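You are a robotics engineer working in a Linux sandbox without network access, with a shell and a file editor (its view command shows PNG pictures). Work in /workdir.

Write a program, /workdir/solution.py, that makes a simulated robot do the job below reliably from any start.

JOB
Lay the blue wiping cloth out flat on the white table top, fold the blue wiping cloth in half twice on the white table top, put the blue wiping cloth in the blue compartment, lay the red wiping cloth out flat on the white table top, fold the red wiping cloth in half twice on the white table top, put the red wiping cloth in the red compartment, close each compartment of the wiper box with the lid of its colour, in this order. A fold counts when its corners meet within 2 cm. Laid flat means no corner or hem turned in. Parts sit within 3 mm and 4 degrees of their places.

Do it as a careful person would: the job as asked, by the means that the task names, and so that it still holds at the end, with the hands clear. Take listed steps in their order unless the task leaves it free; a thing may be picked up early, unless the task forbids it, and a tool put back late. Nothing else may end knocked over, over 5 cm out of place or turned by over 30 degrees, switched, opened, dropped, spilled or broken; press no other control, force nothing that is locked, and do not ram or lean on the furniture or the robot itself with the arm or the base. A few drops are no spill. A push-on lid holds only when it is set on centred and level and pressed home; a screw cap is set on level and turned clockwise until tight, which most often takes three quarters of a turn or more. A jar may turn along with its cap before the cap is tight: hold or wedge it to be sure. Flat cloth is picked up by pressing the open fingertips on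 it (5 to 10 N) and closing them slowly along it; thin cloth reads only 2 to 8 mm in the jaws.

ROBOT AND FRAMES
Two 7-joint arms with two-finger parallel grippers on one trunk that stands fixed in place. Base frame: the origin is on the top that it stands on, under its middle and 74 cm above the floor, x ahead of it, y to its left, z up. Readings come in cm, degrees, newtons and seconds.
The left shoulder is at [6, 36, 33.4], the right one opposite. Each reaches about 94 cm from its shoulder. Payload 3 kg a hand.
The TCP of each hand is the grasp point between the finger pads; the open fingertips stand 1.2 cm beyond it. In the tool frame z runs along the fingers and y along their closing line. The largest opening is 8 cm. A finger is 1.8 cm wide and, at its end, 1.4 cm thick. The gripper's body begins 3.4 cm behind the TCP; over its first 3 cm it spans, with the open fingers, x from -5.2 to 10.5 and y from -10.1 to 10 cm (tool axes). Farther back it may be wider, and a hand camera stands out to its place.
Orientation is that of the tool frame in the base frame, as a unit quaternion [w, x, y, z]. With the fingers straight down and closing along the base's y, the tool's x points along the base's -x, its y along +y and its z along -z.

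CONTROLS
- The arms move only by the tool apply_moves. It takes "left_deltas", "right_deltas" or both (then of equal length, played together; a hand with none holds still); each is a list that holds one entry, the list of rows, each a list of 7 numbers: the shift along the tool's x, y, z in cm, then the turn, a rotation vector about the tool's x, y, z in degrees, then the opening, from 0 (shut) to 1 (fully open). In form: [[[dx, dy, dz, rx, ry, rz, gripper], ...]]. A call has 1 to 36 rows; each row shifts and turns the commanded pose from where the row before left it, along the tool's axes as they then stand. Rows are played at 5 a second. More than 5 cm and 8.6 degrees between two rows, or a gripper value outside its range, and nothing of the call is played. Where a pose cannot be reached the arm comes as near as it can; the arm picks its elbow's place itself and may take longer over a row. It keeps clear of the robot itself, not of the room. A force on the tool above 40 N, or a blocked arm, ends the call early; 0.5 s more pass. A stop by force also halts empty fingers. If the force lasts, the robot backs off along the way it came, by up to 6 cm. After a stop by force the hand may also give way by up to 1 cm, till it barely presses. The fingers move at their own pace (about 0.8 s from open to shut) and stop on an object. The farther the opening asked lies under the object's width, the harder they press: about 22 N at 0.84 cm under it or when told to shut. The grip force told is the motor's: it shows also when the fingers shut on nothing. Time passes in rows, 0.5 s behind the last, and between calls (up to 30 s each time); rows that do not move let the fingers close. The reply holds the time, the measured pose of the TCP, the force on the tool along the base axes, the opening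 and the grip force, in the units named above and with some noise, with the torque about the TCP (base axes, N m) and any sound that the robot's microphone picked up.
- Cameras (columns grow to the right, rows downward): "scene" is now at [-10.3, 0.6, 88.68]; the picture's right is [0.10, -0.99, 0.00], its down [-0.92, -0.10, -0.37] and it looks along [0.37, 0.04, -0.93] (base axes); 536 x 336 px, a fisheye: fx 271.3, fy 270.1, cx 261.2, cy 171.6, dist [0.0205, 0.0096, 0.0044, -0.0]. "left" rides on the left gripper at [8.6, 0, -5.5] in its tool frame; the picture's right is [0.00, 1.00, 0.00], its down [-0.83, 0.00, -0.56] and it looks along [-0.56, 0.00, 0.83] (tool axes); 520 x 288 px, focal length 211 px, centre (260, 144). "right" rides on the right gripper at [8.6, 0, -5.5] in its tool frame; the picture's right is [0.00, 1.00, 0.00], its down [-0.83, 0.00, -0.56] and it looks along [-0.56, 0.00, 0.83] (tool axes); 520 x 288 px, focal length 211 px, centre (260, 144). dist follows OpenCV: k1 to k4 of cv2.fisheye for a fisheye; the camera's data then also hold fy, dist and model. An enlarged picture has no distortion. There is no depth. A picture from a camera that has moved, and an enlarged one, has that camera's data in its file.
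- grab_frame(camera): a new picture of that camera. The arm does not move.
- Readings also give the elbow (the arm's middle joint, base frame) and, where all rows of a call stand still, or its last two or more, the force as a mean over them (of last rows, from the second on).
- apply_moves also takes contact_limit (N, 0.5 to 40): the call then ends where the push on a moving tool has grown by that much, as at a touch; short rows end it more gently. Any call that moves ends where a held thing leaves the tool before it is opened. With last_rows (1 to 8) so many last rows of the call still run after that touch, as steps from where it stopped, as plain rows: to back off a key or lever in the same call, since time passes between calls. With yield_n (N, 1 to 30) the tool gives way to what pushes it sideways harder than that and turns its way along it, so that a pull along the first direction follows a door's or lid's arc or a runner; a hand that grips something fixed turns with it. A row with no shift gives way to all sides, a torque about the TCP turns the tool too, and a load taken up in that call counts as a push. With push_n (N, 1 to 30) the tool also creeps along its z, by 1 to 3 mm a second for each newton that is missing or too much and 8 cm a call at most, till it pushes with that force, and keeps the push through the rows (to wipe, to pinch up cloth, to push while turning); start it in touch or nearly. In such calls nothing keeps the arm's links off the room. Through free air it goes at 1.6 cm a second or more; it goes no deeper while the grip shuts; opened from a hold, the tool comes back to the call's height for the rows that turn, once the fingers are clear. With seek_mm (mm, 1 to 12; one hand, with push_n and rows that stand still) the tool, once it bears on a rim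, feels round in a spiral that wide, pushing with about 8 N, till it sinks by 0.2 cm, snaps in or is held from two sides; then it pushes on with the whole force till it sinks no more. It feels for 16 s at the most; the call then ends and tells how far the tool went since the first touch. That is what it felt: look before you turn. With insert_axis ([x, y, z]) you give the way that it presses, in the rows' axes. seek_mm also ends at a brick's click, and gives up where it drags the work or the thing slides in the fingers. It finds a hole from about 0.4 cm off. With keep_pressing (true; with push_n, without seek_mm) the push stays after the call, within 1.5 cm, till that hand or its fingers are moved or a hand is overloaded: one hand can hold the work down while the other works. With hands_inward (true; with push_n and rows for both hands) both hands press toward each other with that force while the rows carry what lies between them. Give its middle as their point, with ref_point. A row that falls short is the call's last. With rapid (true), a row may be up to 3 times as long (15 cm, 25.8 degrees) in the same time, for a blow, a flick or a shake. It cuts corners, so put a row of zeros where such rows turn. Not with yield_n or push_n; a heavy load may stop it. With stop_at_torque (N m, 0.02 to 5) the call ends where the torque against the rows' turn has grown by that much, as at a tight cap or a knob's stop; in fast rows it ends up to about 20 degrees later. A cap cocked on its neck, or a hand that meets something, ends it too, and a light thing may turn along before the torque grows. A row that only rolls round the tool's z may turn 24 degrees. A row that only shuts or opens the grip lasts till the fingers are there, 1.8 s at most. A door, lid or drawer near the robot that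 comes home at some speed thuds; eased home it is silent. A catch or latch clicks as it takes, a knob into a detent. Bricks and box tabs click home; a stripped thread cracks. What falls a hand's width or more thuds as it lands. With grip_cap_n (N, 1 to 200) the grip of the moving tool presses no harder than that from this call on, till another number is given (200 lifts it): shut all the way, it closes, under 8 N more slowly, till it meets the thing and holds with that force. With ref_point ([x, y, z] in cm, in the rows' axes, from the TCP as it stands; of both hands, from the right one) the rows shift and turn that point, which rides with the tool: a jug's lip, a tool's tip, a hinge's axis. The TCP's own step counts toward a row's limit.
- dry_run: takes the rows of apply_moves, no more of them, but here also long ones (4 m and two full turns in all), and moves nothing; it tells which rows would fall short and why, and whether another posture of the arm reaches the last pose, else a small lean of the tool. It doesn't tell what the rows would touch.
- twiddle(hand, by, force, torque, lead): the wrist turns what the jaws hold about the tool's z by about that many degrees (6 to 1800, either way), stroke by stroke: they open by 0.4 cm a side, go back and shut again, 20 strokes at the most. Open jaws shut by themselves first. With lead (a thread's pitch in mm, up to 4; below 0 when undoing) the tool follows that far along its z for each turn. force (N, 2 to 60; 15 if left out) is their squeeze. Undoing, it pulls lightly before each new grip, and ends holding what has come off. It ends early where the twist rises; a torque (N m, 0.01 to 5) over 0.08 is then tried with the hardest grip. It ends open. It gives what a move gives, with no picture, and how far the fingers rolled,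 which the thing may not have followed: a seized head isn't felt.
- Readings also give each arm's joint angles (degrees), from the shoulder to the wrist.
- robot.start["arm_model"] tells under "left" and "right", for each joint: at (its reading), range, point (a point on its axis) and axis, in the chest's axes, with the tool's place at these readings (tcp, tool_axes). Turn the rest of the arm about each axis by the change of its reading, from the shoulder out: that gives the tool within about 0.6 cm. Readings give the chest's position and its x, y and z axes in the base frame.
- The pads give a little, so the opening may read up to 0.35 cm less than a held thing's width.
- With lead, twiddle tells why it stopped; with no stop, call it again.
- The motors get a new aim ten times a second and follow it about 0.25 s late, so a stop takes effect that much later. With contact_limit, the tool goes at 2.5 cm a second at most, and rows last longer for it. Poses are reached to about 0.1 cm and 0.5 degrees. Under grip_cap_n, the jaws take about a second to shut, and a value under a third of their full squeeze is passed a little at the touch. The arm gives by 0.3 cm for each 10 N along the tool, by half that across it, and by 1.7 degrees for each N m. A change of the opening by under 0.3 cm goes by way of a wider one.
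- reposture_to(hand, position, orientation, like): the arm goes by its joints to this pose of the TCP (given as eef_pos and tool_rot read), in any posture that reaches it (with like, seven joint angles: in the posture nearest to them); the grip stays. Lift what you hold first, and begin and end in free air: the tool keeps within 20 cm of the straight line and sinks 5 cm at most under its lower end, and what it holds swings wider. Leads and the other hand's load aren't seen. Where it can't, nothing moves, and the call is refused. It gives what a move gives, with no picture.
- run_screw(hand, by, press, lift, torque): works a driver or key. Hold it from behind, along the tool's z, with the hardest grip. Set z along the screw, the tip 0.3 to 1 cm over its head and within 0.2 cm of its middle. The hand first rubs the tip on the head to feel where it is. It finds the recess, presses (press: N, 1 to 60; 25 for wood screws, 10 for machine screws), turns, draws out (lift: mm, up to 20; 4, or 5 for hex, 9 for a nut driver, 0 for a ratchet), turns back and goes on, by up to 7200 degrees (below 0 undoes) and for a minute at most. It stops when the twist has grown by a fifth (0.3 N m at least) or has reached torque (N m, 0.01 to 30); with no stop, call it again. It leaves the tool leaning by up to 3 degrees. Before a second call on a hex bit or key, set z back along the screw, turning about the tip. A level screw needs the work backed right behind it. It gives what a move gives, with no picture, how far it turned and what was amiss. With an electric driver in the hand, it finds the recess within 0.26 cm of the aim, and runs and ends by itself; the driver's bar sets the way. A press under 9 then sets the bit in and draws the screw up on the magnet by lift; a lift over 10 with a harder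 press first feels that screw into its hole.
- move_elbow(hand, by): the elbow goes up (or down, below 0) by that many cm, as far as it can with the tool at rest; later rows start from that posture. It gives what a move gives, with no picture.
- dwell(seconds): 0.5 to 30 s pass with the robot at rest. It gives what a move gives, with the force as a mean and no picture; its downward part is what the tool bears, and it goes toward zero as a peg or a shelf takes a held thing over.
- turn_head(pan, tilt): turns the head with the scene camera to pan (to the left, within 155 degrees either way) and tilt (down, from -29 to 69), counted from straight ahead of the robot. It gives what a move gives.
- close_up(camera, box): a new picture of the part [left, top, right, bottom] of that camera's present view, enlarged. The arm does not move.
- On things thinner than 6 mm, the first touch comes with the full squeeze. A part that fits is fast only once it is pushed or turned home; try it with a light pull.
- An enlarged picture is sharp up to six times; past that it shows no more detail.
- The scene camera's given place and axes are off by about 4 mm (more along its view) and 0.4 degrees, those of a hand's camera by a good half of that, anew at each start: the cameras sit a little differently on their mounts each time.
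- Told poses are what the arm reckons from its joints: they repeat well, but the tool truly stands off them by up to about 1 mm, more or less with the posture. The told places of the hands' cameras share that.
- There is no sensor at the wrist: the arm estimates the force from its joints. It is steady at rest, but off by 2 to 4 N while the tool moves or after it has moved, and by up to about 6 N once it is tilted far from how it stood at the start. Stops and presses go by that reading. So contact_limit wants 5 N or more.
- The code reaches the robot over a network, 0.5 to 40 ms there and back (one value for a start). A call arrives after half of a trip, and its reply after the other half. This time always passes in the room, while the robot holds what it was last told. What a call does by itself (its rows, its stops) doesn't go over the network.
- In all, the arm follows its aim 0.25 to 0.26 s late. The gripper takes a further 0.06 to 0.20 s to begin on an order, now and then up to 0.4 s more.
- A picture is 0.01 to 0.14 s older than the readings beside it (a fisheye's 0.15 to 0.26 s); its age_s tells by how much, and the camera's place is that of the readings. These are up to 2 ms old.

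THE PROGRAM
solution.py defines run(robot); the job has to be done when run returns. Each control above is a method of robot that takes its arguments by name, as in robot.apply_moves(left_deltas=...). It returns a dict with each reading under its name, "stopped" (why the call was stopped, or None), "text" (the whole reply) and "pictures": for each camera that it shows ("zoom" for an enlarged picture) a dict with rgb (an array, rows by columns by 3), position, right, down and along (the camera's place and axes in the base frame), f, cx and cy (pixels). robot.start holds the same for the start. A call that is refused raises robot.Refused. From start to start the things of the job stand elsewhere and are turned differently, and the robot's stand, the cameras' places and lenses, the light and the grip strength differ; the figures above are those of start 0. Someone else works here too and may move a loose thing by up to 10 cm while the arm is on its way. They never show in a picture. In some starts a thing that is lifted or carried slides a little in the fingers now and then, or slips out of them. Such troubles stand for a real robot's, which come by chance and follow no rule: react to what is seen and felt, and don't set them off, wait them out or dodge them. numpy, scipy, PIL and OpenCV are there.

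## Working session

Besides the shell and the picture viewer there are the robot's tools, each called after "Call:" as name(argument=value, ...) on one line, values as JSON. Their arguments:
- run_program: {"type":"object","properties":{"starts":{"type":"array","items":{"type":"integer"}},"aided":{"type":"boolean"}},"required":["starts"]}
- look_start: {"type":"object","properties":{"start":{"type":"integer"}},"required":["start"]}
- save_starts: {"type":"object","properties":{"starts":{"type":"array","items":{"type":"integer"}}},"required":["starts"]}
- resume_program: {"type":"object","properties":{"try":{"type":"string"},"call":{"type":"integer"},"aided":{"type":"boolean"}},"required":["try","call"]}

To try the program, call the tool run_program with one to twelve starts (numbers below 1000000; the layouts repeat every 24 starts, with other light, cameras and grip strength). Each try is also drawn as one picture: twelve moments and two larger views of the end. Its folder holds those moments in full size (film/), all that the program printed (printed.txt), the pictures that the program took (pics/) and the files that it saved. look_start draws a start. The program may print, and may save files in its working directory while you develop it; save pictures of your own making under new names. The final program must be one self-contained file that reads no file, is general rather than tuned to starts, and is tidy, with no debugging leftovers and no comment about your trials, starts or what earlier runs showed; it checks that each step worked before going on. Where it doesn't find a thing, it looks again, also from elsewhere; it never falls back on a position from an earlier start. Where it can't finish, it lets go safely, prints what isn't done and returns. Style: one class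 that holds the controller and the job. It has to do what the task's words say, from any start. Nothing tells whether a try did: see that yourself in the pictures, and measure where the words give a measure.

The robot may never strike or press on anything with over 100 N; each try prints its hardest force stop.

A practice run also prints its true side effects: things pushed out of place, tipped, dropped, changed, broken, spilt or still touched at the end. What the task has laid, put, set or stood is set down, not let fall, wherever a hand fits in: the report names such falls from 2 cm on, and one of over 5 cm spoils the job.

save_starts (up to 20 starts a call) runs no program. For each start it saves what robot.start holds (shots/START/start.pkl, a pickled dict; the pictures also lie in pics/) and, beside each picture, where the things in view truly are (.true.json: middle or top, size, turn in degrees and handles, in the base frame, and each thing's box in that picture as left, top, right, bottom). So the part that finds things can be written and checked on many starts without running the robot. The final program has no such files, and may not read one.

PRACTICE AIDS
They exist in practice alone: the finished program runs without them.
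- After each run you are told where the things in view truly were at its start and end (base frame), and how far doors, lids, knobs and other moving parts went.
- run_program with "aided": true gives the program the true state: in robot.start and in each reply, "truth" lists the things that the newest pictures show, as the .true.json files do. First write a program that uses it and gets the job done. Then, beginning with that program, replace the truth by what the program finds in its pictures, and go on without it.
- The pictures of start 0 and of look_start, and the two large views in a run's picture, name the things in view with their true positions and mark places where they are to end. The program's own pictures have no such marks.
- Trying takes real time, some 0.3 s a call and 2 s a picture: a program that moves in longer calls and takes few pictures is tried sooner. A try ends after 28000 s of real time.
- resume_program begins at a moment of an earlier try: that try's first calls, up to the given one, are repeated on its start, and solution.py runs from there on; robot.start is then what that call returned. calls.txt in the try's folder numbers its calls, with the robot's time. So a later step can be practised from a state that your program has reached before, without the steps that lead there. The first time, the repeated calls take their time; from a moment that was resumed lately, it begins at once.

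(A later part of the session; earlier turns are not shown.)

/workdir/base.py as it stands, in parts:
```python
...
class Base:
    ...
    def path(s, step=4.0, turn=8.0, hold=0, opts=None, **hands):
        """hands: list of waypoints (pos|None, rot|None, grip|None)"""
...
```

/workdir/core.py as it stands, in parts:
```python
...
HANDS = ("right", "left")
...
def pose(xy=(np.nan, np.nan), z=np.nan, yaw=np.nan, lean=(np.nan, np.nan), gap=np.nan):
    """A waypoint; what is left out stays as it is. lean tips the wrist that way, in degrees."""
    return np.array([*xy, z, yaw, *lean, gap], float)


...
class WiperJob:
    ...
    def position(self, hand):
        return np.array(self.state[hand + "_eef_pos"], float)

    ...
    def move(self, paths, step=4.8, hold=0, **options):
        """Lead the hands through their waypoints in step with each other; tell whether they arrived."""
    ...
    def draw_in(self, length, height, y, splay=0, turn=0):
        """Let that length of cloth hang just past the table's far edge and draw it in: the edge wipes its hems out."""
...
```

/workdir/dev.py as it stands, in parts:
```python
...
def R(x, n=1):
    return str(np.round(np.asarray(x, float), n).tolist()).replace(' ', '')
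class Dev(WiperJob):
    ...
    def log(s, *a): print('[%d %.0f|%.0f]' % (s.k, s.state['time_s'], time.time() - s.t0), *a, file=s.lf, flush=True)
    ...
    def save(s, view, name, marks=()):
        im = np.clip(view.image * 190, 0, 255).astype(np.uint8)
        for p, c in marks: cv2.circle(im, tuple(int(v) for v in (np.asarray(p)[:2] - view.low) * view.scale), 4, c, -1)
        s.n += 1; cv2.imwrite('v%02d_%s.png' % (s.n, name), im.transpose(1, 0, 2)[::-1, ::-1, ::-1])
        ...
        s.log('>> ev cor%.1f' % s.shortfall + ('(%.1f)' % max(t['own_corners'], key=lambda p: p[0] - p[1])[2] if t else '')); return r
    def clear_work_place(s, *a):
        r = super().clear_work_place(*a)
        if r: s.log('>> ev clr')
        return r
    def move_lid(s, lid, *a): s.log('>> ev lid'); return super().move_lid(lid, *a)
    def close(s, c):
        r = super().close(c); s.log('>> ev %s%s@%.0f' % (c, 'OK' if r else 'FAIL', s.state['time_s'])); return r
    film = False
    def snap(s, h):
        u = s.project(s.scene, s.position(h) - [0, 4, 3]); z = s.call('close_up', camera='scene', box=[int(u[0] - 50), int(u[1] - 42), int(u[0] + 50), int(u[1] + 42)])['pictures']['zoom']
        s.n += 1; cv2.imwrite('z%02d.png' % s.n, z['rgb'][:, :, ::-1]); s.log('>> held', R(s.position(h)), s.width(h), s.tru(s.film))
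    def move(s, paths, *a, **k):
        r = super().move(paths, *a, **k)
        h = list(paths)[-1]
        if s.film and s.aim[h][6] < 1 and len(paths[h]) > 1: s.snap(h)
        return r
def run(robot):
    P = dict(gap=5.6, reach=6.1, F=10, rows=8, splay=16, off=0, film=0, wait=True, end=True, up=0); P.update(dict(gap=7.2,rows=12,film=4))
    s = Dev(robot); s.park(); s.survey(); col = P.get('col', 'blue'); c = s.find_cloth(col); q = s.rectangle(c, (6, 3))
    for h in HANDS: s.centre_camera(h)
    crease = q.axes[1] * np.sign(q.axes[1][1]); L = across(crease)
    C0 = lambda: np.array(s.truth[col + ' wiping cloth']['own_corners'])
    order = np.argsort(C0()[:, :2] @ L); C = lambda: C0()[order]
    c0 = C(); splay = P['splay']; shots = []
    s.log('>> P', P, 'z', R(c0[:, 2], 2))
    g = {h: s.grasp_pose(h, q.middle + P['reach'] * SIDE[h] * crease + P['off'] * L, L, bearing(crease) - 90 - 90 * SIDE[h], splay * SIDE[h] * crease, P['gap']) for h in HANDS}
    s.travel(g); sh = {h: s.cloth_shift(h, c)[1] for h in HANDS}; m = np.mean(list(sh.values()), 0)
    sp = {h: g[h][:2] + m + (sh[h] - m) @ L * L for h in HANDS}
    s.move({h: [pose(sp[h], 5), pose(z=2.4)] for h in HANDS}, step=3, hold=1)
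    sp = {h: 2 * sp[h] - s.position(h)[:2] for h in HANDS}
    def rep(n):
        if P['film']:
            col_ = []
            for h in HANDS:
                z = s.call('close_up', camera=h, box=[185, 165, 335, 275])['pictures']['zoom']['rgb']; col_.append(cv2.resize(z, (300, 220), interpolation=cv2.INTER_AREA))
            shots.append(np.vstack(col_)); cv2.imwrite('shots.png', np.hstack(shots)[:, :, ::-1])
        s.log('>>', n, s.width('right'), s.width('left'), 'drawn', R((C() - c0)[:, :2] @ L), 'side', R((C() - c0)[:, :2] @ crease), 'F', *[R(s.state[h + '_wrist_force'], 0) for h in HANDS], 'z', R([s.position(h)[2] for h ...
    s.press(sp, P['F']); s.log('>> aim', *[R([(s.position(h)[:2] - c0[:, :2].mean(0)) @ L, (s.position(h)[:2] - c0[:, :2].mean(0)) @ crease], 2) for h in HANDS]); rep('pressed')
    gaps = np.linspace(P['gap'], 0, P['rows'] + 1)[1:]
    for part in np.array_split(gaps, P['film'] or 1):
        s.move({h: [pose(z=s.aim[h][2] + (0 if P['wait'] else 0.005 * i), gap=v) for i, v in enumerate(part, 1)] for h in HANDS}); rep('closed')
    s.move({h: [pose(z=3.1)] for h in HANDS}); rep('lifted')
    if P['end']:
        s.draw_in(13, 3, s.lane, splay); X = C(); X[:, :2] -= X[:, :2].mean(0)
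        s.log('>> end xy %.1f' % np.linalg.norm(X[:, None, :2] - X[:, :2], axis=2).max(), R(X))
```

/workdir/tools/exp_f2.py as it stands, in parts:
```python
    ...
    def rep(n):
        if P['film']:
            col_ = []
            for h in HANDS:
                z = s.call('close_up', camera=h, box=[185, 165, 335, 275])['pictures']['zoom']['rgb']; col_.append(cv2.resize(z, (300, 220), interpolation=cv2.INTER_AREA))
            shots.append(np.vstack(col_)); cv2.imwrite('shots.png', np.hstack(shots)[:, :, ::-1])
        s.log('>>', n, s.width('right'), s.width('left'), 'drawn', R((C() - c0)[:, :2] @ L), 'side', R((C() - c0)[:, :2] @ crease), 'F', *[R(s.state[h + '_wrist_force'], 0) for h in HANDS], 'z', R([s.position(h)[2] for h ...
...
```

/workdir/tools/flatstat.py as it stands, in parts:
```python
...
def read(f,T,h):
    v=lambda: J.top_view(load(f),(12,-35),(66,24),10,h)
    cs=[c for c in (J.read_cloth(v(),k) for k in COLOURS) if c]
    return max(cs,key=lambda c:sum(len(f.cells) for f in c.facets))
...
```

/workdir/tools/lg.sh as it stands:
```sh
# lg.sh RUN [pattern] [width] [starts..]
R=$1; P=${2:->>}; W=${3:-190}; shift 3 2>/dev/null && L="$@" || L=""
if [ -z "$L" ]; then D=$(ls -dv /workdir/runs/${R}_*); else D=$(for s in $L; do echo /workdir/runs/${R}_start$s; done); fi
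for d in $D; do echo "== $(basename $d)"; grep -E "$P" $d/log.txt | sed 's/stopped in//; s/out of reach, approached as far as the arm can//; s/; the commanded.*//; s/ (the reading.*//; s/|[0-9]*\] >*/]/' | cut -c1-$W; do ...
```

```bash
cd /workdir && cat tools/exp_f2.py | tail -12; cat tools/ed.py; cat tools/setrun.py; for r in 042 043 045; do grep '>>' runs/${r}_start3/log.txt | cut -c1-210; done
```

```text
            for h in HANDS:
                z = s.call('close_up', camera=h, box=[185, 165, 335, 275])['pictures']['zoom']['rgb']; col_.append(cv2.resize(z, (300, 220), interpolation=cv2.INTER_AREA))
            shots.append(np.vstack(col_)); cv2.imwrite('shots.png', np.hstack(shots)[:, :, ::-1])
        s.log('>>', n, s.width('right'), s.width('left'), 'drawn', R((C() - c0)[:, :2] @ L), 'side', R((C() - c0)[:, :2] @ crease), 'F', *[R(s.state[h + '_wrist_force'], 0) for h in HANDS], 'z', R([s.position(h)[2] for h in HANDS], 2))
    s.press(sp, P['F']); s.log('>> aim', *[R([(s.position(h)[:2] - c0[:, :2].mean(0)) @ L, (s.position(h)[:2] - c0[:, :2].mean(0)) @ crease], 2) for h in HANDS]); rep('pressed')
    gaps = np.linspace(P['gap'], 0, P['rows'] + 1)[1:]
    for part in np.array_split(gaps, P['film'] or 1):
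        s.move({h: [pose(z=s.aim[h][2] + (0 if P['wait'] else 0.005 * i), gap=v) for i, v in enumerate(part, 1)] for h in HANDS}); rep('closed')
    s.move({h: [pose(z=3.1)] for h in HANDS}); rep('lifted')
    if P['end']:
        s.draw_in(13, 3, s.lane, splay); X = C(); X[:, :2] -= X[:, :2].mean(0)
        s.log('>> end xy %.1f' % np.linalg.norm(X[:, None, :2] - X[:, :2], axis=2).max(), R(X))
import re
class Src:
    def __init__(s,f='/workdir/core.py'): s.f=f; s.t=open(f).read()
    def rep(s,a,b):
        assert s.t.count(a)==1,(s.t.count(a),a); s.t=s.t.replace(a,b)
    def span(s,name):
        m=re.search(r'(    @\w+\n)?    def %s\(.*?\n(?=\n(    @|    def |    # ---|\n)|\Z)'%name,s.t,re.S); assert m,name; return m.span()
    def method(s,name,text):
        a,b=s.span(name); s.t=s.t[:a]+(text.strip('\n')+'\n'+s.t[b:] if text else s.t[b+1:])
    def after(s,name,text):
        a,b=s.span(name); s.t=s.t[:b]+'\n'+text.strip('\n')+'\n'+s.t[b:]
    def save(s):
        open(s.f,'w').write(s.t); t=open('/workdir/core.py').read()+open('/workdir/dev.py').read(); compile(t,'solution.py','exec'); open('/workdir/solution.py','w').write(t)
import sys; sys.path.insert(0,'/workdir/tools'); from ed import *
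d=Src('/workdir/dev.py'); d.t=d.t[:d.t.index('def run(robot)')]+sys.stdin.read(); d.save()
[4 206|6] >> see v01 area 409 [18] (6, 3) lack 1.0 exc 0.6 open 0.51 top 0.8 pair 0.4 all 29.8 [[55.9,-9.6,0.5],[55.9,-9.4,0.7],[36.1,12.7,0.5],[36.3,12.4,0.4]]
[6 206|7] >> P {'gap': 5.2, 'reach': 6.1, 'F': 10, 'rows': 8, 'splay': 16, 'off': 0, 'film': 4, 'wait': True, 'end': True, 'up': 0} z [0.5,0.7,0.4,0.5]
[14 215|27] >> aim [-0.07,-12.96] [-0.05,-0.74]
[16 215|28] >> pressed 5.19 5.16 drawn [0.0,-0.1,-0.2,-0.3] side [0.0,-0.1,0.2,0.2] F [0.0,-0.0,4.0] [0.0,0.0,12.0] z [1.62,1.66]
[19 217|39] >> closed 3.93 3.69 drawn [0.5,0.4,-1.0,-1.0] side [0.0,-0.0,0.6,0.6] F [-4.0,-4.0,18.0] [2.0,-2.0,8.0] z [1.56,1.67]
[22 219|48] >> closed 2.88 2.55 drawn [1.1,1.0,-1.6,-1.7] side [0.1,0.1,0.6,0.6] F [1.0,0.0,4.0] [2.0,-0.0,9.0] z [1.59,1.67]
[25 221|59] >> closed 1.32 1.32 drawn [1.7,1.6,-2.1,-2.2] side [0.0,-0.0,0.8,0.7] F [0.0,-0.0,5.0] [2.0,-2.0,9.0] z [1.59,1.67]
[28 227|85] >> closed 0.33 0.45 drawn [1.8,1.8,-2.2,-2.3] side [-0.2,-0.3,0.6,0.6] F [-0.0,1.0,4.0] [1.0,-3.0,9.0] z [1.6,1.69]
[32 238|134] >> end xy 0.9 [[0.5,0.1,0.5],[0.0,0.3,0.9],[-0.2,-0.4,0.3],[-0.2,0.1,0.1]]
[4 206|6] >> see v01 area 409 [18] (6, 3) lack 1.0 exc 0.6 open 0.51 top 0.8 pair 0.4 all 29.8 [[55.9,-9.6,0.5],[55.9,-9.4,0.7],[36.1,12.7,0.5],[36.3,12.4,0.4]]
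[6 206|7] >> P {'gap': 5.5, 'reach': 6.1, 'F': 10, 'rows': 9, 'splay': 16, 'off': 0, 'film': 0, 'wait': True, 'end': True, 'up': 0} z [0.5,0.7,0.4,0.5]
[12 214|25] >> aim [-0.08,-12.96] [-0.1,-0.71]
[12 214|25] >> pressed 5.49 5.49 drawn [-0.1,-0.2,-0.3,-0.3] side [0.0,-0.1,0.3,0.2] F [-1.0,-1.0,10.0] [-0.0,0.0,12.0] z [1.58,1.66]
[13 229|85] >> closed 0.93 0.24 drawn [1.9,1.9,-2.2,-2.5] side [-0.0,-0.0,0.3,0.4] F [-1.0,-1.0,7.0] [2.0,-1.0,12.0] z [1.6,1.68]
[17 238|142] >> end xy 0.7 [[0.4,0.1,0.6],[-0.2,0.3,1.2],[0.0,-0.3,0.2],[-0.3,-0.0,0.1]]
[6 206|8] >> see v01 area 409 [18] (6, 3) lack 1.0 exc 0.6 open 0.51 top 0.8 pair 0.4 all 29.8 [[55.9,-9.6,0.5],[55.9,-9.4,0.7],[36.1,12.7,0.5],[36.3,12.4,0.4]]
[6 206|8] >> fold2
[14 224|70] >> pinch True r [36,-8,41] w0.81 l [45,0,-139] w0.30
[22 243|123] >> see v02 area 247 [5, 1] (3, 3) lack 1.4 exc 3.3 open 0.33 top 2.9 pair 1.4 all 14.1 [[63.4,-8.2,0.4],[57.7,2.1,0.4],[57.0,3.3,0.1],[63.1,-9.4,-0.2]]
[24 248|127] >> pad False [7.2,10.9,12.5,7.4] open 0.33 top 2.9 pair 1.4 all 14.1 [[63.4,-8.2,0.4],[57.7,2.1,0.4],[57.0,3.3,0.1],[63.1,-9.4,-0.2]]
[25 250|130] >> ! right hand out of reach, approached as far as the arm can: row 7 (row 7: the arm would meet the other arm; short by 2.7 cm and 3.0 degrees)
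[25 250|130] >> pinch False r [59,-9,52] w4.05
[26 251|131] >> ! right hand out of reach, approached as far as the arm can: row 2 (row 2: the arm would meet the other arm; short by 4.0 cm and 4.0 degrees)
[26 251|131] >> pinch False r [59,-9,52] w4.44
[29 256|139] >> see v04 area 247 [5, 1] (3, 3) lack 1.5 exc 3.3 open 0.33 top 2.9 pair 1.4 all 14.1 [[63.4,-8.2,0.4],[57.7,2.1,0.4],[57.0,3.3,0.1],[63.1,-9.4,-0.2]]
[35 268|170] >> pinch True r [59,-9,52] w0.21
[39 278|213] >> see v05 area 335 [6, 2, 1] (3, 3) lack 2.1 exc 5.5 open 0.43 top 3.6 pair 20.1 all 34.2 [[47.3,-25.3,2.4],[54.7,-12.6,0.2],[51.0,8.6,0.2],[39.6,-8.0,0.1]]
[45 295|272] >> pinch True l [50,4,-141] w0.24
```

```bash
cd /workdir && python3 - <<'EOF'
t=open('tools/exp_f2.py').read()
a=t.index("    gaps = np.linspace"); b=t.index("    if P['end']")
t=t[:a]+'''    stop = P.get('stop', 0)
    gaps = np.linspace(P['gap'], stop, P['rows'] + 1)[1:]
    s.move({h: [pose(gap=v) for v in gaps] for h in HANDS}); rep('closed')
    if stop:
        s.move({h: [pose(z=s.position(h)[2] + P['up']), pose(gap=stop / 2), pose(gap=0)] for h in HANDS}); rep('shut')
    s.move({h: [pose(z=P.get('tent', 3.1))] for h in HANDS}); rep('lifted')
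    for h in P.get('regrip', ()):
        s.move({h: [pose(gap=P.get('wide', 3)), pose(z=2.0)]}, step=1); rep('down')
        s.move({h: [pose(gap=1.5), pose(gap=0)]}); rep('regrip')
        s.move({h: [pose(z=3)]})
'''+t[b:]
t=t.replace("s.draw_in(13, 3","s.folding = col; s.c0 = C0(); s.draw_in(13, 3")
open('tools/exp_f2.py','w').write(t)
EOF
sed "s/PARAMS/dict(gap=5.4,rows=6,film=1,stop=2.0,up=0.15,tent=4,regrip=['left'])/" tools/exp_f2.py | python3 tools/setrun.py
```

```text
(no output)
```

Call:
resume_program(try="040_start3", call=97, aided=true)

```text
start 3: the program ran to its end; ended at 246 s after 35 calls; force stops 0; side effects: none; picture: runs/047_start3/film.png
truly, at the start (base frame, cm): blue wiping cloth middle [48.5, -15.3, 1.8], its own corners [[47.1, -16.9, 0.1], [41.3, -9.3, 3.0], [44.9, -18.1, 5.2], [58.4, -21.1, 0.1]], 25% lying open; white table top top [19.5, 11.0, 0.0], turned 90.0 degrees; blue compartment top [48.3, 39.0, 0.4], turned 90.0 degrees; red wiping cloth middle [22.5, -16.7, 1.5], its own corners [[23.2, -27.4, 0.1], [26.2, -18.1, 0.1], [31.3, -6.5, 0.1], [14.7, -11.4, 0.1]], 32% lying open; red compartment top [28.7, 39.0, 0.4], turned 90.0 degrees; blue lid middle [14.7, 65.6, 1.8], turned 129.0 degrees; red lid middle [48.7, 61.6, 1.8], turned 94.0 degrees
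truly, at the end (base frame, cm): blue wiping cloth middle [50.3, -2.8, 0.5], its own corners [[57.6, 4.0, 0.5], [55.9, 4.9, 1.2], [55.5, 5.3, 0.1], [56.5, 4.8, 0.1]], 27% lying open; white table top top [19.5, 11.0, 0.0], turned 90.0 degrees; blue compartment top [48.3, 39.0, 0.4], turned 90.0 degrees; red wiping cloth middle [47.6, -47.1, 2.2], its own corners [[45.8, -52.2, 0.1], [52.6, -44.9, 0.1], [56.3, -51.2, 0.5], [48.3, -45.9, 0.2]], 19% lying open; red compartment top [28.7, 39.0, 0.4], turned 90.0 degrees; blue lid middle [14.7, 65.6, 1.8], turned 129.0 degrees; red lid middle [48.7, 61.6, 1.8], turned 94.0 degrees; wiper box middle [38.5, 39.0, 2.5], turned 90.0 degrees
```

```bash
cd /workdir; grep '> ' runs/047_start3/log.txt | cut -c1-210
```

```text
[2 206|4] > survey 27.2 62.0
[3 206|6] > survey 27.2 62.0
[4 206|7] >> see v01 area 409 [18] (6, 3) lack 1.0 exc 0.6 open 0.51 top 0.8 pair 0.4 all 29.8 [[55.9,-9.6,0.5],[55.9,-9.4,0.7],[36.1,12.7,0.5],[36.3,12.4,0.4]]
[6 206|7] >> P {'gap': 5.4, 'reach': 6.1, 'F': 10, 'rows': 6, 'splay': 16, 'off': 0, 'film': 1, 'wait': True, 'end': True, 'up': 0.15, 'stop': 2.0, 'tent': 4, 'regrip': ['left']} z [0.5,0.7,0.4,0.5]
[8 210|12] > shift right [0.22,0.78] 0.99
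[9 210|14] > shift left [0.58,1.14] 0.99
[13 214|23] >> aim [0.05,-12.88] [-0.07,-0.68]
[15 214|24] >> pressed 5.4 5.4 drawn [-0.1,-0.2,-0.3,-0.3] side [0.0,-0.1,0.3,0.3] F [0.0,0.0,8.0] [-0.0,-0.0,12.0] z [1.58,1.65]
[18 224|55] >> closed 2.01 2.01 drawn [1.6,1.5,-2.0,-2.2] side [0.2,0.1,0.6,0.6] F [-4.0,-2.0,19.0] [1.0,-2.0,10.0] z [1.56,1.67]
[21 226|66] >> shut 0.33 0.24 drawn [1.9,1.9,-2.1,-2.2] side [0.5,0.5,1.1,1.1] F [-2.0,0.0,-1.0] [2.0,-3.0,5.0] z [1.88,1.71]
[24 227|71] >> lifted 0.33 0.24 drawn [2.3,2.3,-2.0,-2.1] side [0.3,0.3,0.5,0.6] F [0.0,-1.0,0.0] [2.0,-2.0,-1.0] z [4.11,3.67]
[27 228|77] >> down 0.33 2.94 drawn [2.4,2.4,-2.0,-2.2] side [0.2,0.2,0.5,0.5] F [-0.0,-1.0,1.0] [1.0,1.0,6.0] z [4.1,1.72]
[30 234|96] >> regrip 0.33 0.54 drawn [3.5,3.5,-2.9,-3.2] side [1.1,1.0,1.2,1.2] F [-0.0,-0.0,1.0] [2.0,-0.0,6.0] z [4.09,1.74]
[31 236|101] > drawn [-11.5,-10.7,11.6,11.6] [7.9,8.1,8.1,8.0] [-11.5,-10.7,11.6,11.6] [7.9,8.1,8.1,8.0]
[32 239|121] > hang 0.33 0.27 [[66.1,3.9,2.7],[67.8,4.9,4.9],[64.2,4.9,3.8],[65.6,4.4,3.3]]
[35 246|150] >> end xy 2.5 [[1.2,-0.8,0.5],[-0.5,0.2,1.2],[0.1,0.0,0.1],[-0.9,0.5,0.1]]
```

View /workdir/runs/047_start3/shots.png

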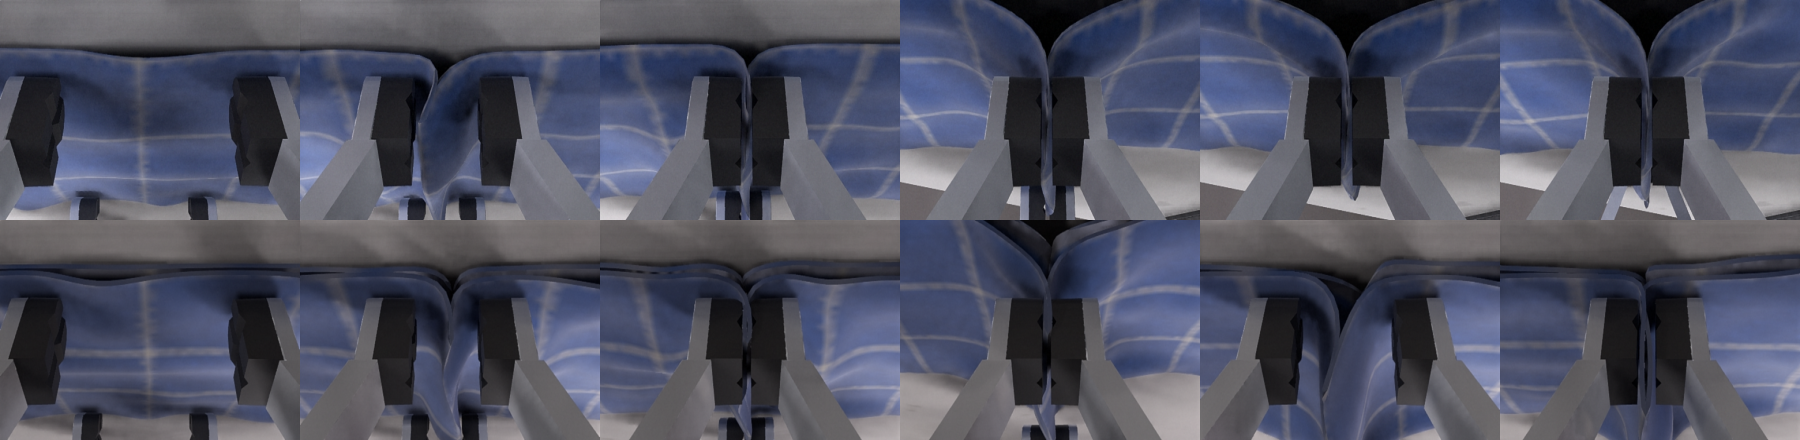

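```bash
cd /workdir && python3 - <<'EOF'
import sys; sys.path.insert(0,'tools'); from ed import *
d=Src('/workdir/dev.py')
d.rep("    film = False\n","""    floor = 0
    def play(s, tracks, options):
        for t in tracks.values(): t[:, 6] = np.maximum(t[:, 6], s.floor)
        return super().play(tracks, options)
    film = False
""")
d.save()
t=open('tools/exp_f2.py').read()
t=t.replace("    sp = {h: 2 * sp[h] - s.position(h)[:2] for h in HANDS}\n","    s.log('>> drift', *[R(s.aim[h][:3] - s.position(h), 2) for h in HANDS]); s.floor = P.get('floor', 0)\n    for h in HANDS: s.aim[h][:3] = s.position(h)\n")
open('tools/exp_f2.py','w').write(t)
EOF
sed "s/PARAMS/dict(gap=5.4,rows=6,film=1,stop=2.0,up=0.1,tent=4,floor=0.45)/" tools/exp_f2.py | python3 tools/setrun.py
```

```text
(no output)
```

Call:
resume_program(try="040_start3", call=97, aided=true)

```text
start 3: the program ran to its end; ended at 237 s after 28 calls; force stops 0; side effects: wiper blue on the floor; picture: runs/048_start3/film.png
truly, at the start (base frame, cm): blue wiping cloth middle [48.5, -15.3, 1.8], its own corners [[47.1, -16.9, 0.1], [41.3, -9.3, 3.0], [44.9, -18.1, 5.2], [58.4, -21.1, 0.1]], 25% lying open; white table top top [19.5, 11.0, 0.0], turned 90.0 degrees; blue compartment top [48.3, 39.0, 0.4], turned 90.0 degrees; red wiping cloth middle [22.5, -16.7, 1.5], its own corners [[23.2, -27.4, 0.1], [26.2, -18.1, 0.1], [31.3, -6.5, 0.1], [14.7, -11.4, 0.1]], 32% lying open; red compartment top [28.7, 39.0, 0.4], turned 90.0 degrees; blue lid middle [14.7, 65.6, 1.8], turned 129.0 degrees; red lid middle [48.7, 61.6, 1.8], turned 94.0 degrees
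truly, at the end (base frame, cm): blue wiping cloth middle [68.0, -4.0, -73.0], its own corners [[62.0, 9.5, -73.9], [73.3, -4.2, -73.4], [68.4, -22.4, -73.9], [59.3, -6.1, -73.9]], 53% lying open; white table top top [19.5, 11.0, 0.0], turned 90.0 degrees; blue compartment top [48.3, 39.0, 0.4], turned 90.0 degrees; red wiping cloth middle [47.6, -47.1, 2.2], its own corners [[45.8, -52.2, 0.1], [52.6, -44.9, 0.1], [56.3, -51.2, 0.5], [48.3, -45.9, 0.2]], 19% lying open; red compartment top [28.7, 39.0, 0.4], turned 90.0 degrees; blue lid middle [14.7, 65.6, 1.8], turned 129.0 degrees; red lid middle [48.7, 61.6, 1.8], turned 94.0 degrees; wiper box middle [38.5, 39.0, 2.5], turned 90.0 degrees
```

```bash
cd /workdir; cat runs/048_start3/log.txt | tail -n +5 | cut -c1-170
```

```text
[4 206|6] >> see v01 area 409 [18] (6, 3) lack 1.0 exc 0.6 open 0.51 top 0.8 pair 0.4 all 29.8 [[55.9,-9.6,0.5],[55.9,-9.4,0.7],[36.1,12.7,0.5],[36.3,12.4,0.4]]
[6 206|7] >> P {'gap': 5.4, 'reach': 6.1, 'F': 10, 'rows': 6, 'splay': 16, 'off': 0, 'film': 1, 'wait': True, 'end': True, 'up': 0.1, 'stop': 2.0, 'tent': 4, 'floor': 0.4
[7 210|12] app r [35.92,-8.06,10.1] F [-0.0,-1.0,0.0] w 5.4 q [45,6,-1,163,3,-5,-1]
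[7 210|12] app l [44.94,0.12,9.64] F [2.0,1.0,0.0] w 5.4 q [7,25,32,129,4,32,-105]
[8 210|13] > shift right [0.22,0.76] 0.99
[9 210|15] > shift left [0.62,1.16] 0.99
[10 212|16] app r [36.31,-7.06,2.56] F [-0.0,-1.0,1.0] w 5.4 q [44,25,1,157,3,-18,0]
[10 212|16] app l [45.43,1.1,2.04] F [1.0,-1.0,1.0] w 5.4 q [10,36,27,127,-1,24,-105]
[10 212|16] >> drift [0.07,-0.0,-0.16] [0.07,-0.05,0.36]
[11 213|20] app r [36.39,-7.06,1.71] F [0.0,-0.0,1.0] w 5.4 q [44,26,1,156,3,-19,0]
[11 213|20] app l [45.53,1.07,1.64] F [-1.0,0.0,12.0] w 5.4 q [10,36,26,127,-1,24,-105]
[12 214|24] app r [36.42,-7.03,1.6] F [-0.0,0.0,9.0] w 5.4 q [44,27,0,156,3,-19,-0]
[12 214|24] app l [45.52,1.06,1.66] F [1.0,0.0,8.0] w 5.4 q [10,36,26,127,-1,24,-105]
[12 214|24] >> aim [-0.03,-12.88] [0.0,-0.71]
[14 214|25] >> pressed 5.4 5.4 drawn [0.0,0.0,-0.1,-0.1] side [0.0,0.0,0.1,0.1] F [-0.0,0.0,9.0] [1.0,0.0,8.0] z [1.6,1.66]
[15 223|73] app r [36.41,-7.03,1.6] F [0.0,0.0,7.0] w 1.95 q [44,27,0,156,3,-19,-0]
[15 223|73] app l [45.62,1.04,1.67] F [2.0,-2.0,7.0] w 1.98 q [10,36,27,127,-1,24,-105]
[17 223|75] >> closed 1.95 1.98 drawn [1.7,1.6,-2.0,-2.0] side [0.0,-0.0,0.4,0.4] F [0.0,0.0,7.0] [2.0,-2.0,7.0] z [1.6,1.67]
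[18 225|82] app r [36.39,-7.1,1.68] F [-1.0,-0.0,1.0] w 0.87 q [44,27,0,156,3,-19,-0]
[18 225|82] app l [45.5,1.06,1.8] F [1.0,-1.0,0.0] w 0.36 q [10,36,27,127,-1,24,-105]
[20 225|83] >> shut 0.87 0.36 drawn [1.6,1.6,-1.7,-1.7] side [0.3,0.3,-0.4,-0.5] F [-1.0,-0.0,1.0] [1.0,-1.0,0.0] z [1.68,1.8]
[21 226|86] app r [36.34,-7.09,3.92] F [-0.0,-0.0,0.0] w 0.87 q [44,22,0,158,3,-15,-0]
[21 226|86] app l [45.46,1.07,4.01] F [1.0,-2.0,-2.0] w 0.36 q [8,33,29,128,-0,26,-105]
[23 226|88] >> lifted 0.87 0.36 drawn [2.0,2.1,-1.8,-2.0] side [0.2,0.2,-0.5,-0.7] F [-0.0,-0.0,0.0] [1.0,-2.0,-2.0] z [3.92,4.01]
[23 226|88] > drawn [-12.9,-12.7,13.0,12.8] [7.0,7.2,6.2,6.3] [-12.9,-12.7,13.0,12.8] [7.0,7.2,6.2,6.3]
[24 229|100] app r [60.27,-9.71,16.34] F [0.0,2.0,1.0] w 0.51 q [-23,27,46,127,-20,20,-48]
[24 229|100] app l [61.67,2.29,16.5] F [1.0,-2.0,2.0] w 0.36 q [10,26,20,115,4,27,-73]
[24 229|100] >> STOP stopped in row 12 (right hand): the held thing left the tool; the commanded pose is now th
[25 230|104] app r [65.95,-9.82,16.55] F [-0.0,-1.0,1.0] w 0.51 q [-20,34,44,115,-23,27,-55]
[25 230|104] app l [65.9,2.3,16.55] F [-1.0,-2.0,1.0] w 0.36 q [12,31,17,108,3,26,-67]
[25 230|104] > hang 0.51 0.36 [[68.0,4.2,-17.3],[71.1,1.7,3.5],[61.2,7.4,4.4],[62.3,4.0,-16.1]]
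[26 234|118] app r [44.9,-9.77,3.04] F [-1.0,0.0,0.0] w 0.51 q [44,31,-16,150,-22,-28,-35]
[26 234|118] app l [44.91,2.26,3.05] F [1.0,-3.0,1.0] w 0.36 q [42,32,1,144,5,-22,-53]
[27 236|120] app r [38.93,-9.65,2.77] F [1.0,0.0,-0.0] w 3.21 q [-6,29,28,150,-48,-3,-24]
[27 236|120] app l [38.89,2.2,2.75] F [3.0,-2.0,0.0] w 3.15 q [13,29,26,146,-6,-2,-49]
[28 237|123] app r [52.93,-9.59,11.08] F [1.0,2.0,-1.0] w 3.21 q [-35,37,58,132,-36,26,-42]
[28 237|123] app l [52.92,2.15,11.09] F [-2.0,-1.0,0.0] w 3.15 q [-2,28,34,127,-4,22,-58]
[28 237|123] >> end xy 32.5 [[-3.8,15.3,-73.9],[7.5,1.6,-73.4],[-6.5,-0.3,-73.9],[2.7,-16.6,-73.9]]
```

```bash
cd /workdir && ls tools old; for r in 032 033 034 035 036 037 038 039; do echo == $r; grep '>>' runs/${r}_start7/log.txt | cut -c1-200 | head -14; done; echo == 041; grep '>>' runs/041_start3/log.txt | cut -c1-200
```

```text
old:
base.py
core_030.py
core_040.py
exp.py

tools:
cz.py
ds.py
ed.py
exp_f2.py
exp_pad.py
exp_page.py
f2stat.py
flatstat.py
kin.py
last.sh
lg.sh
m.py
off.py
ov.py
overview.py
pg.sh
rect.py
rl.py
setrun.py
sm.py
== 032
[4 138|7] >> see v01 area 426 [18] (6, 3) lack 0.7 exc 0.3 open 0.51 top 1.2 pair 0.4 all 29.7 [[48.3,-16.2,0.5],[25.7,3.1,0.1],[25.6,2.9,0.2],[47.9,-16.2,0.7]]
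[14 150|37] >> closed 2.93 2.93 drawn [1.5,-1.6,-1.5,1.6] side [-0.2,0.0,0.1,-0.2]
[18 162|88] >> closed 0.34 0.68 drawn [3.2,-2.4,-2.6,3.4] side [-0.8,0.2,0.2,-0.6]
[23 167|117] >> hang 0.34 0.38 [[32.8,-8.0,3.2],[32.0,-6.1,2.9],[30.3,-8.8,5.5],[34.5,-9.1,5.2]]
[25 171|140] >> laid 0.34 0.38 [[41.7,-8.7,0.1],[40.5,-6.5,0.4],[42.5,-8.9,0.6],[43.3,-9.5,0.1]]
[30 179|156] >> see v05 area 228 [6] open 0.27 top 2.0 pair 2.6 all 4.1 [[41.8,-8.7,0.1],[40.5,-6.5,0.4],[42.6,-8.8,0.6],[43.3,-9.5,0.1]]
== 033
[4 138|6] >> see v01 area 426 [18] (6, 3) lack 0.7 exc 0.3 open 0.51 top 1.2 pair 0.4 all 29.7 [[48.3,-16.2,0.5],[25.7,3.1,0.1],[25.6,2.9,0.2],[47.9,-16.2,0.7]]
[12 151|48] >> closed 0.42 0.34 drawn [1.9,-1.6,-1.6,1.9] side [0.1,0.9,1.0,0.2]
[20 158|86] >> hang 0.42 0.3 [[32.5,-8.3,3.2],[32.0,-6.2,3.1],[30.8,-7.1,3.6],[34.2,-8.1,4.0]]
[21 161|105] >> laid 0.42 0.3 [[41.4,-8.6,0.3],[40.7,-6.8,0.4],[40.8,-7.3,0.5],[42.4,-8.8,0.1]]
[25 168|120] >> see v07 area 222 [8] (3, 3) lack 1.0 exc 1.3 open 0.28 top 2.0 pair 1.0 all 2.7 [[41.4,-8.6,0.3],[41.2,-6.3,0.5],[41.6,-6.7,0.7],[42.4,-8.7,0.1]]
== 034
[4 138|6] >> see v01 area 426 [18] (6, 3) lack 0.7 exc 0.3 open 0.51 top 1.2 pair 0.4 all 29.7 [[48.3,-16.2,0.5],[25.7,3.1,0.1],[25.6,2.9,0.2],[47.9,-16.2,0.7]]
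[12 151|41] >> closed 0.3 0.84 drawn [1.7,-1.7,-1.7,1.7] side [-0.0,0.3,0.4,0.1]
[20 158|73] >> hang 0.3 0.8 [[32.6,-8.5,3.6],[32.1,-7.4,3.3],[31.0,-7.7,4.0],[35.3,-8.4,4.6]]
[21 162|91] >> laid 0.3 0.84 [[41.8,-8.8,0.1],[40.7,-7.5,0.1],[40.9,-7.6,0.6],[44.1,-7.1,0.1]]
[25 168|106] >> see v07 area 221 [9] (3, 3) lack 0.3 exc 0.7 open 0.27 top 1.9 pair 2.8 all 3.4 [[41.9,-8.8,0.1],[40.7,-7.5,0.1],[41.0,-7.6,0.6],[44.1,-7.1,0.1]]
== 035
[4 138|7] >> see v01 area 426 [18] (6, 3) lack 0.7 exc 0.3 open 0.51 top 1.2 pair 0.4 all 29.7 [[48.3,-16.2,0.5],[25.7,3.1,0.1],[25.6,2.9,0.2],[47.9,-16.2,0.7]]
[12 148|38] >> 0.27 0.27 [[-0.4,-0.1,0.5],[-29.3,0.7,0.1],[-26.7,-0.0,0.2],[-0.7,-0.4,0.7]]
[14 151|53] >> 0.27 0.27 [[-0.3,-0.1,0.5],[-21.7,11.0,0.1],[-13.6,-0.1,9.7],[-0.7,-0.3,0.7]]
[16 154|70] >> 0.27 0.27 [[-0.3,-0.1,0.5],[-15.9,11.1,0.7],[-3.4,-0.2,1.7],[-0.6,-0.4,0.7]]
[18 155|76] >> 3.19 3.15 [[-0.3,-0.1,0.5],[-15.9,11.1,0.6],[-1.6,-0.6,1.9],[-0.5,-0.3,0.6]]
[20 157|85] >> 3.19 3.15 [[-0.3,-0.1,0.5],[-15.7,11.3,0.7],[-1.2,-0.5,1.8],[-0.5,-0.3,0.6]]
[24 165|98] >> see v07 area 208 [4] open 0.27 top 2.9 pair 18.7 all 19.2 [[47.8,-16.1,0.5],[43.6,2.6,0.7],[46.8,-15.8,1.8],[47.5,-16.1,0.6]]
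[24 165|98] >> [[-0.3,-0.1,0.5],[-15.7,11.3,0.7],[-1.2,-0.5,1.8],[-0.5,-0.3,0.6]]
== 036
[4 138|6] >> see v01 area 426 [18] (6, 3) lack 0.7 exc 0.3 open 0.51 top 1.2 pair 0.4 all 29.7 [[48.3,-16.2,0.5],[25.7,3.1,0.1],[25.6,2.9,0.2],[47.9,-16.2,0.7]]
[12 149|36] >> STOP stopped in row 8 (left hand): the force on the tool passed its limit at 40 N (the readings
[13 149|37] >> 0.15 0.0 [[0.0,0.0,0.5],[-28.0,0.0,0.1],[-27.1,1.2,1.4],[-0.3,-0.3,0.7]]
[15 152|50] >> 0.15 0.0 [[0.0,0.0,0.5],[-28.3,-0.2,0.1],[-13.5,1.1,10.7],[-0.3,-0.3,0.7]]
[17 155|63] >> 0.11 0.0 [[0.2,0.1,0.5],[-28.4,0.8,0.9],[-2.5,1.0,2.6],[-0.1,-0.2,0.8]]
[19 156|68] >> 3.23 3.19 [[0.1,0.1,0.5],[-28.3,0.8,1.1],[-2.4,0.5,2.9],[-0.1,-0.2,0.7]]
[21 158|76] >> 3.23 3.19 [[0.1,0.1,0.5],[-28.3,0.8,1.1],[-1.7,0.3,2.1],[-0.1,-0.2,0.7]]
[25 166|89] >> see v07 area 304 [2, 1] open 0.38 top 3.1 pair 26.6 all 28.4 [[48.2,-16.2,0.5],[27.2,2.9,1.1],[47.0,-14.9,2.1],[47.9,-16.3,0.7]]
[25 166|89] >> [[0.1,0.1,0.5],[-28.3,0.8,1.1],[-1.7,0.3,2.1],[-0.1,-0.2,0.7]]
== 037
[4 138|7] >> see v01 area 426 [18] (6, 3) lack 0.7 exc 0.3 open 0.51 top 1.2 pair 0.4 all 29.7 [[48.3,-16.2,0.5],[25.7,3.1,0.1],[25.6,2.9,0.2],[47.9,-16.2,0.7]]
[10 146|24] >> aim [0.09,1.67,7.5] [0.19,1.59,8.9]
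[11 150|43] >> closed 0.23 0.19 drawn [1.4,-1.7,-1.9,1.7] side [-0.0,0.0,0.1,-0.0]
[12 153|63] >> hang 0.23 0.19 [[64.3,9.0,-5.3],[56.9,4.7,0.1],[65.6,-8.8,1.4],[67.7,-8.4,1.7]]
[13 157|85] >> laid 0.23 0.19 [[64.6,12.2,-0.9],[64.7,9.0,-1.1],[59.0,-9.1,0.1],[59.0,-8.3,0.7]]
[19 169|104] >> see v02 area 288 [8, 1] (3, 3) lack 1.2 exc 4.9 open 0.37 top 2.3 pair 3.2 all 22.1 [[64.6,12.2,-1.0],[64.7,9.0,-1.2],[59.0,-9.1,0.1],[59.0,-8.3,0.7]]
== 038
[4 138|6] >> see v01 area 426 [18] (6, 3) lack 0.7 exc 0.3 open 0.51 top 1.2 pair 0.4 all 29.7 [[48.3,-16.2,0.5],[25.7,3.1,0.1],[25.6,2.9,0.2],[47.9,-16.2,0.7]]
[11 147|29] >> aim [0.06,1.66,10.1] [0.22,1.58,10.1]
[12 155|69] >> closed 0.61 0.34 drawn [2.1,-2.0,-2.0,2.1] side [-0.1,0.6,0.8,0.1]
[13 159|91] >> hang 0.57 0.34 [[65.7,-8.5,1.2],[65.2,-6.4,1.0],[64.1,-7.3,1.4],[68.0,-8.4,2.3]]
[14 163|114] >> laid 0.38 0.34 [[59.2,-8.2,0.4],[59.1,-6.5,0.3],[58.5,-7.1,0.1],[58.8,-8.2,1.2]]
[20 174|136] >> see v02 area 211 [8] (3, 3) lack 0.8 exc 1.4 open 0.27 top 1.9 pair 0.9 all 2.0 [[59.1,-8.3,0.4],[58.9,-6.5,0.3],[58.3,-7.2,0.1],[58.6,-8.3,1.2]]
== 039
[4 138|4] >> cal [[-0.18,0.0,0.0],[-0.09,0.0,0.0]]
[6 138|7] >> see v01 area 426 [18] (6, 3) lack 0.7 exc 0.3 open 0.51 top 1.2 pair 0.4 all 29.7 [[48.3,-16.2,0.5],[25.7,3.1,0.1],[25.6,2.9,0.2],[47.9,-16.2,0.7]]
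[15 154|55] >> pinch True r [53,-2,139] w0.19 l [37,11,-41] w0.23
[21 171|121] >> see v02 area 403 [16] (6, 3) lack 1.3 exc 1.3 open 0.51 top 1.7 pair 6.5 all 30.3 [[43.2,-12.9,0.1],[38.5,15.9,1.1],[33.3,15.7,0.1],[37.9,-9.1,0.1]]
[21 171|121] >> fold2 4.8
[28 181|143] >> STOP stopped in row 1 (right hand): the force on the tool passed its limit at 40 N (the reading
[29 183|151] >> STOP stopped in row 2 (right hand): the force on the tool passed its limit at 40 N (the reading
[30 184|155] >> STOP stopped in row 2 (right hand): the force on the tool passed its limit at 40 N (the reading
[31 185|160] >> STOP stopped in row 2 (right hand): the force on the tool passed its limit at 40 N (the reading
[32 186|162] >> STOP stopped in row 1 (right hand): the force on the tool passed its limit at 40 N (the reading
[35 189|173] >> pinch False r [27,-0,9] w0.30 l [39,2,-171] w0.00
[40 197|186] >> see v03 area 383 [6, 5] (3, 3) lack 2.3 exc 6.5 open 0.47 top 3.2 pair 6.4 all 30.3 [[40.2,-14.0,0.1],[35.0,15.0,1.0],[29.0,14.2,0.1],[35.9,-9.2,0.1]]
[46 208|213] >> pinch True r [35,-10,138] w0.23
[50 218|251] >> see v04 area 271 [5] open 0.38 top 4.5 pair 8.5 all 23.1 [[45.9,-31.7,4.5],[52.1,-11.0,0.1],[48.9,-9.0,1.3],[45.4,-24.4,0.1]]
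== 041
[4 206|6] >> see v01 area 409 [18] (6, 3) lack 1.0 exc 0.6 open 0.51 top 0.8 pair 0.4 all 29.8 [[55.9,-9.6,0.5],[55.9,-9.4,0.7],[36.1,12.7,0.5],[36.3,12.4,0.4]]
[13 218|33] >> seed 0.0 0.24 drawn [0.9,1.3,-0.8,-1.8] side [0.2,0.5,0.9,1.6]
[14 220|36] >> open 5.64 5.58 drawn [0.7,1.3,-0.4,-1.6] side [0.4,0.8,0.9,1.7]
[16 222|41] >> aim [0.01,1.58,6.5] [-0.08,1.64,9.7]
[17 226|57] >> closed 0.39 0.39 drawn [2.5,3.4,-2.4,-5.2] side [-0.1,0.5,0.9,2.4]
[21 236|118] >> end xy 4.5 [[1.4,-1.4,0.7],[-0.8,0.1,1.3],[1.2,-0.5,0.1],[-1.6,1.9,0.1]]
```

```bash
cd /workdir && grep -n "STOW_LAY =" -B1 old/core_040.py; sed -n '/def stow/,/def lies_stowed/p' old/core_040.py; bash tools/lg.sh 040 '>> ' 200 21 | sed -n 20,32p; grep '>' runs/044_start3/log.txt | cut -c1-200
```

```text
24-# The way of the TCP that lays a folded cloth into a compartment: distance past its middle, and height.
25:STOW_LAY = ((-25, 5), (-18, 5), (-11.5, 10.5), (-7, 10.5), (-1, 8.5), (6, 5.8), (5.2, 3.2))
    def stow(self, cloth):
        """Take the folded cloth by its spine and draw it, always borne from below, over the wall into its compartment."""
        seat = self.find_seat(cloth.colour)
        if not seat:
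            return False
        pad = self.rectangle(cloth, (3, 3))
        spine = max(*pad.axes, *-pad.axes, key=lambda axis: axis @ self.held_edge)
        lean = np.linalg.norm(self.easy_lean("left", seat.middle))
        grasp = self.grasp_pose("left", pad.middle + 7.2 * spine, spine, bearing(spine) - 90, -lean * across(spine), 4.8)
        if grasp is None or not self.pinch({"left": grasp}, cloth, 0.4 + lean / 100, draw=-2.4 * spine):
            return False
        way = across(heading(seat.angle))
        turn = [pose(pad.middle + 5.5 * heading(yaw + 90) + 8 * share * way, 5, yaw, lean * heading(yaw))
                for share, yaw in np.linspace((0, grasp[3]), (1, seat.angle), 5)]
        arrived = self.move({"left": turn + [pose(seat.middle + ahead * way, z) for ahead, z in STOW_LAY]}, step=1.6)
        self.held_edge = heading(self.aim["left"][3] + 90)
        return arrived and self.move({"left": [pose(gap=2.5), pose(), pose(z=12)]}, step=1.5)

    def lies_stowed(self, colour):
[92 191] pinch True r [42,-14,90] w0.25 l [42,12,-90] w0.23
[100 211] see v08 area 404 [18] (6, 3) lack 1.0 exc 0.3 open 0.51 top 1.8 pair 2.0 all 29.8 [[35.8,14.7,0.2],[36.2,14.5,0.1],[56.8,-6.4,0.3],[55.5,-6.6,1.8]]
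[100 211] fold2 5.2
[109 228] pinch True r [37,-5,45] w0.30 l [45,3,-135] w0.89
[117 247] see v09 area 203 [9] (3, 3) lack 0.7 exc 0.4 open 0.27 top 2.5 pair 1.5 all 2.6 [[55.8,5.3,0.7],[57.7,4.3,0.3],[57.6,5.1,0.7],[55.9,4.8,2.1]]
[119 251] seat [48.35,38.94,0.04,18.4] wiper box [38.5,39.0,2.5] yaw 90.0 tilt 0
[127 266] pinch True l [43,-3,-264] w0.25
[132 285] seat [48.36,38.93,-0.13,18.39] wiper box [38.5,39.0,2.5] yaw 90.0 tilt 0
[132 285] inbox True open 0.19 top 6.5 pair 4.6 all 6.0 [[47.3,31.0,0.7],[47.6,29.9,5.9],[48.8,30.2,6.5],[51.3,30.8,3.0]]
[136 292] see v11 area 219 [1] open 0.27 top 5.9 pair 12.8 all 21.0 [[41.1,-50.5,0.1],[46.8,-47.4,0.1],[59.3,-44.7,0.1],[38.4,-47.1,0.5]]
[143 302] pinch True r [53,-44,45] w0.21
[147 313] see v12 area 267 [1] open 0.38 top 3.0 pair 12.0 all 25.4 [[38.7,-0.4,0.1],[50.6,-11.8,0.1],[48.9,-23.7,0.6],[47.2,-7.3,0.1]]
[153 324] pinch True l [38,-7,-90] w0.25
[2 206|3] > survey 27.2 62.0
[5 206|6] > survey 27.2 62.0
[6 206|7] >> see v01 area 409 [18] (6, 3) lack 1.0 exc 0.6 open 0.51 top 0.8 pair 0.4 all 29.8 [[55.9,-9.6,0.5],[55.9,-9.4,0.7],[36.1,12.7,0.5],[36.3,12.4,0.4]]
[6 206|7] >> fold2
[8 210|11] > shift right [0.22,0.76] 0.99
[9 210|13] > shift left [0.58,1.14] 0.99
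[15 220|49] >> STOP stopped in row 8 (left hand): the held thing left the tool; the commanded pose is now the 
[17 239|127] >> pinch True r [36,-8,41] w0.33 l [45,0,-139] w0.63
[17 239|127] > drawn [-14.8,-14.7,15.0,14.7] [6.6,6.7,6.6,6.5] [-13.0,-12.9,11.6,12.4] [6.5,6.7,8.5,7.9]
[18 243|148] > hang 0.33 0.48 [[66.5,2.6,1.4],[67.7,3.1,2.4],[66.0,4.6,3.2],[65.0,3.1,1.6]]
[24 257|188] > survey 27.2 62.0
[25 257|189] >> see v02 area 204 [7] (3, 3) lack 0.8 exc 0.5 open 0.27 top 2.4 pair 1.7 all 2.0 [[57.8,3.2,0.8],[57.4,3.5,1.1],[56.4,4.5,0.1],[57.8,3.5,0.1]]
[27 261|195] >> pad True [7.2,7.6,7.3,7.6] open 0.27 top 2.4 pair 1.7 all 2.0 [[57.8,3.2,0.8],[57.4,3.5,1.1],[56.4,4.5,0.1],[57.8,3.5,0.1]]
[29 265|199] >> seat [48.26,38.87,0.06,18.32] wiper box [38.5,39.0,2.5] yaw 90.0 tilt 0
[31 269|203] > shift left [0.06,0.04] 0.99
[37 276|228] >> pinch True l [43,-4,93] w0.24
[42 290|286] >> seat [48.26,38.88,0.07,18.3] wiper box [38.5,39.0,2.5] yaw 90.0 tilt 0
[42 290|286] >> inbox True [9.1,8.1] open 0.27 top 3.5 pair 1.7 all 2.4 [[55.2,30.6,1.1],[55.4,32.0,1.7],[56.6,32.4,0.5],[55.6,30.7,0.5]]
```

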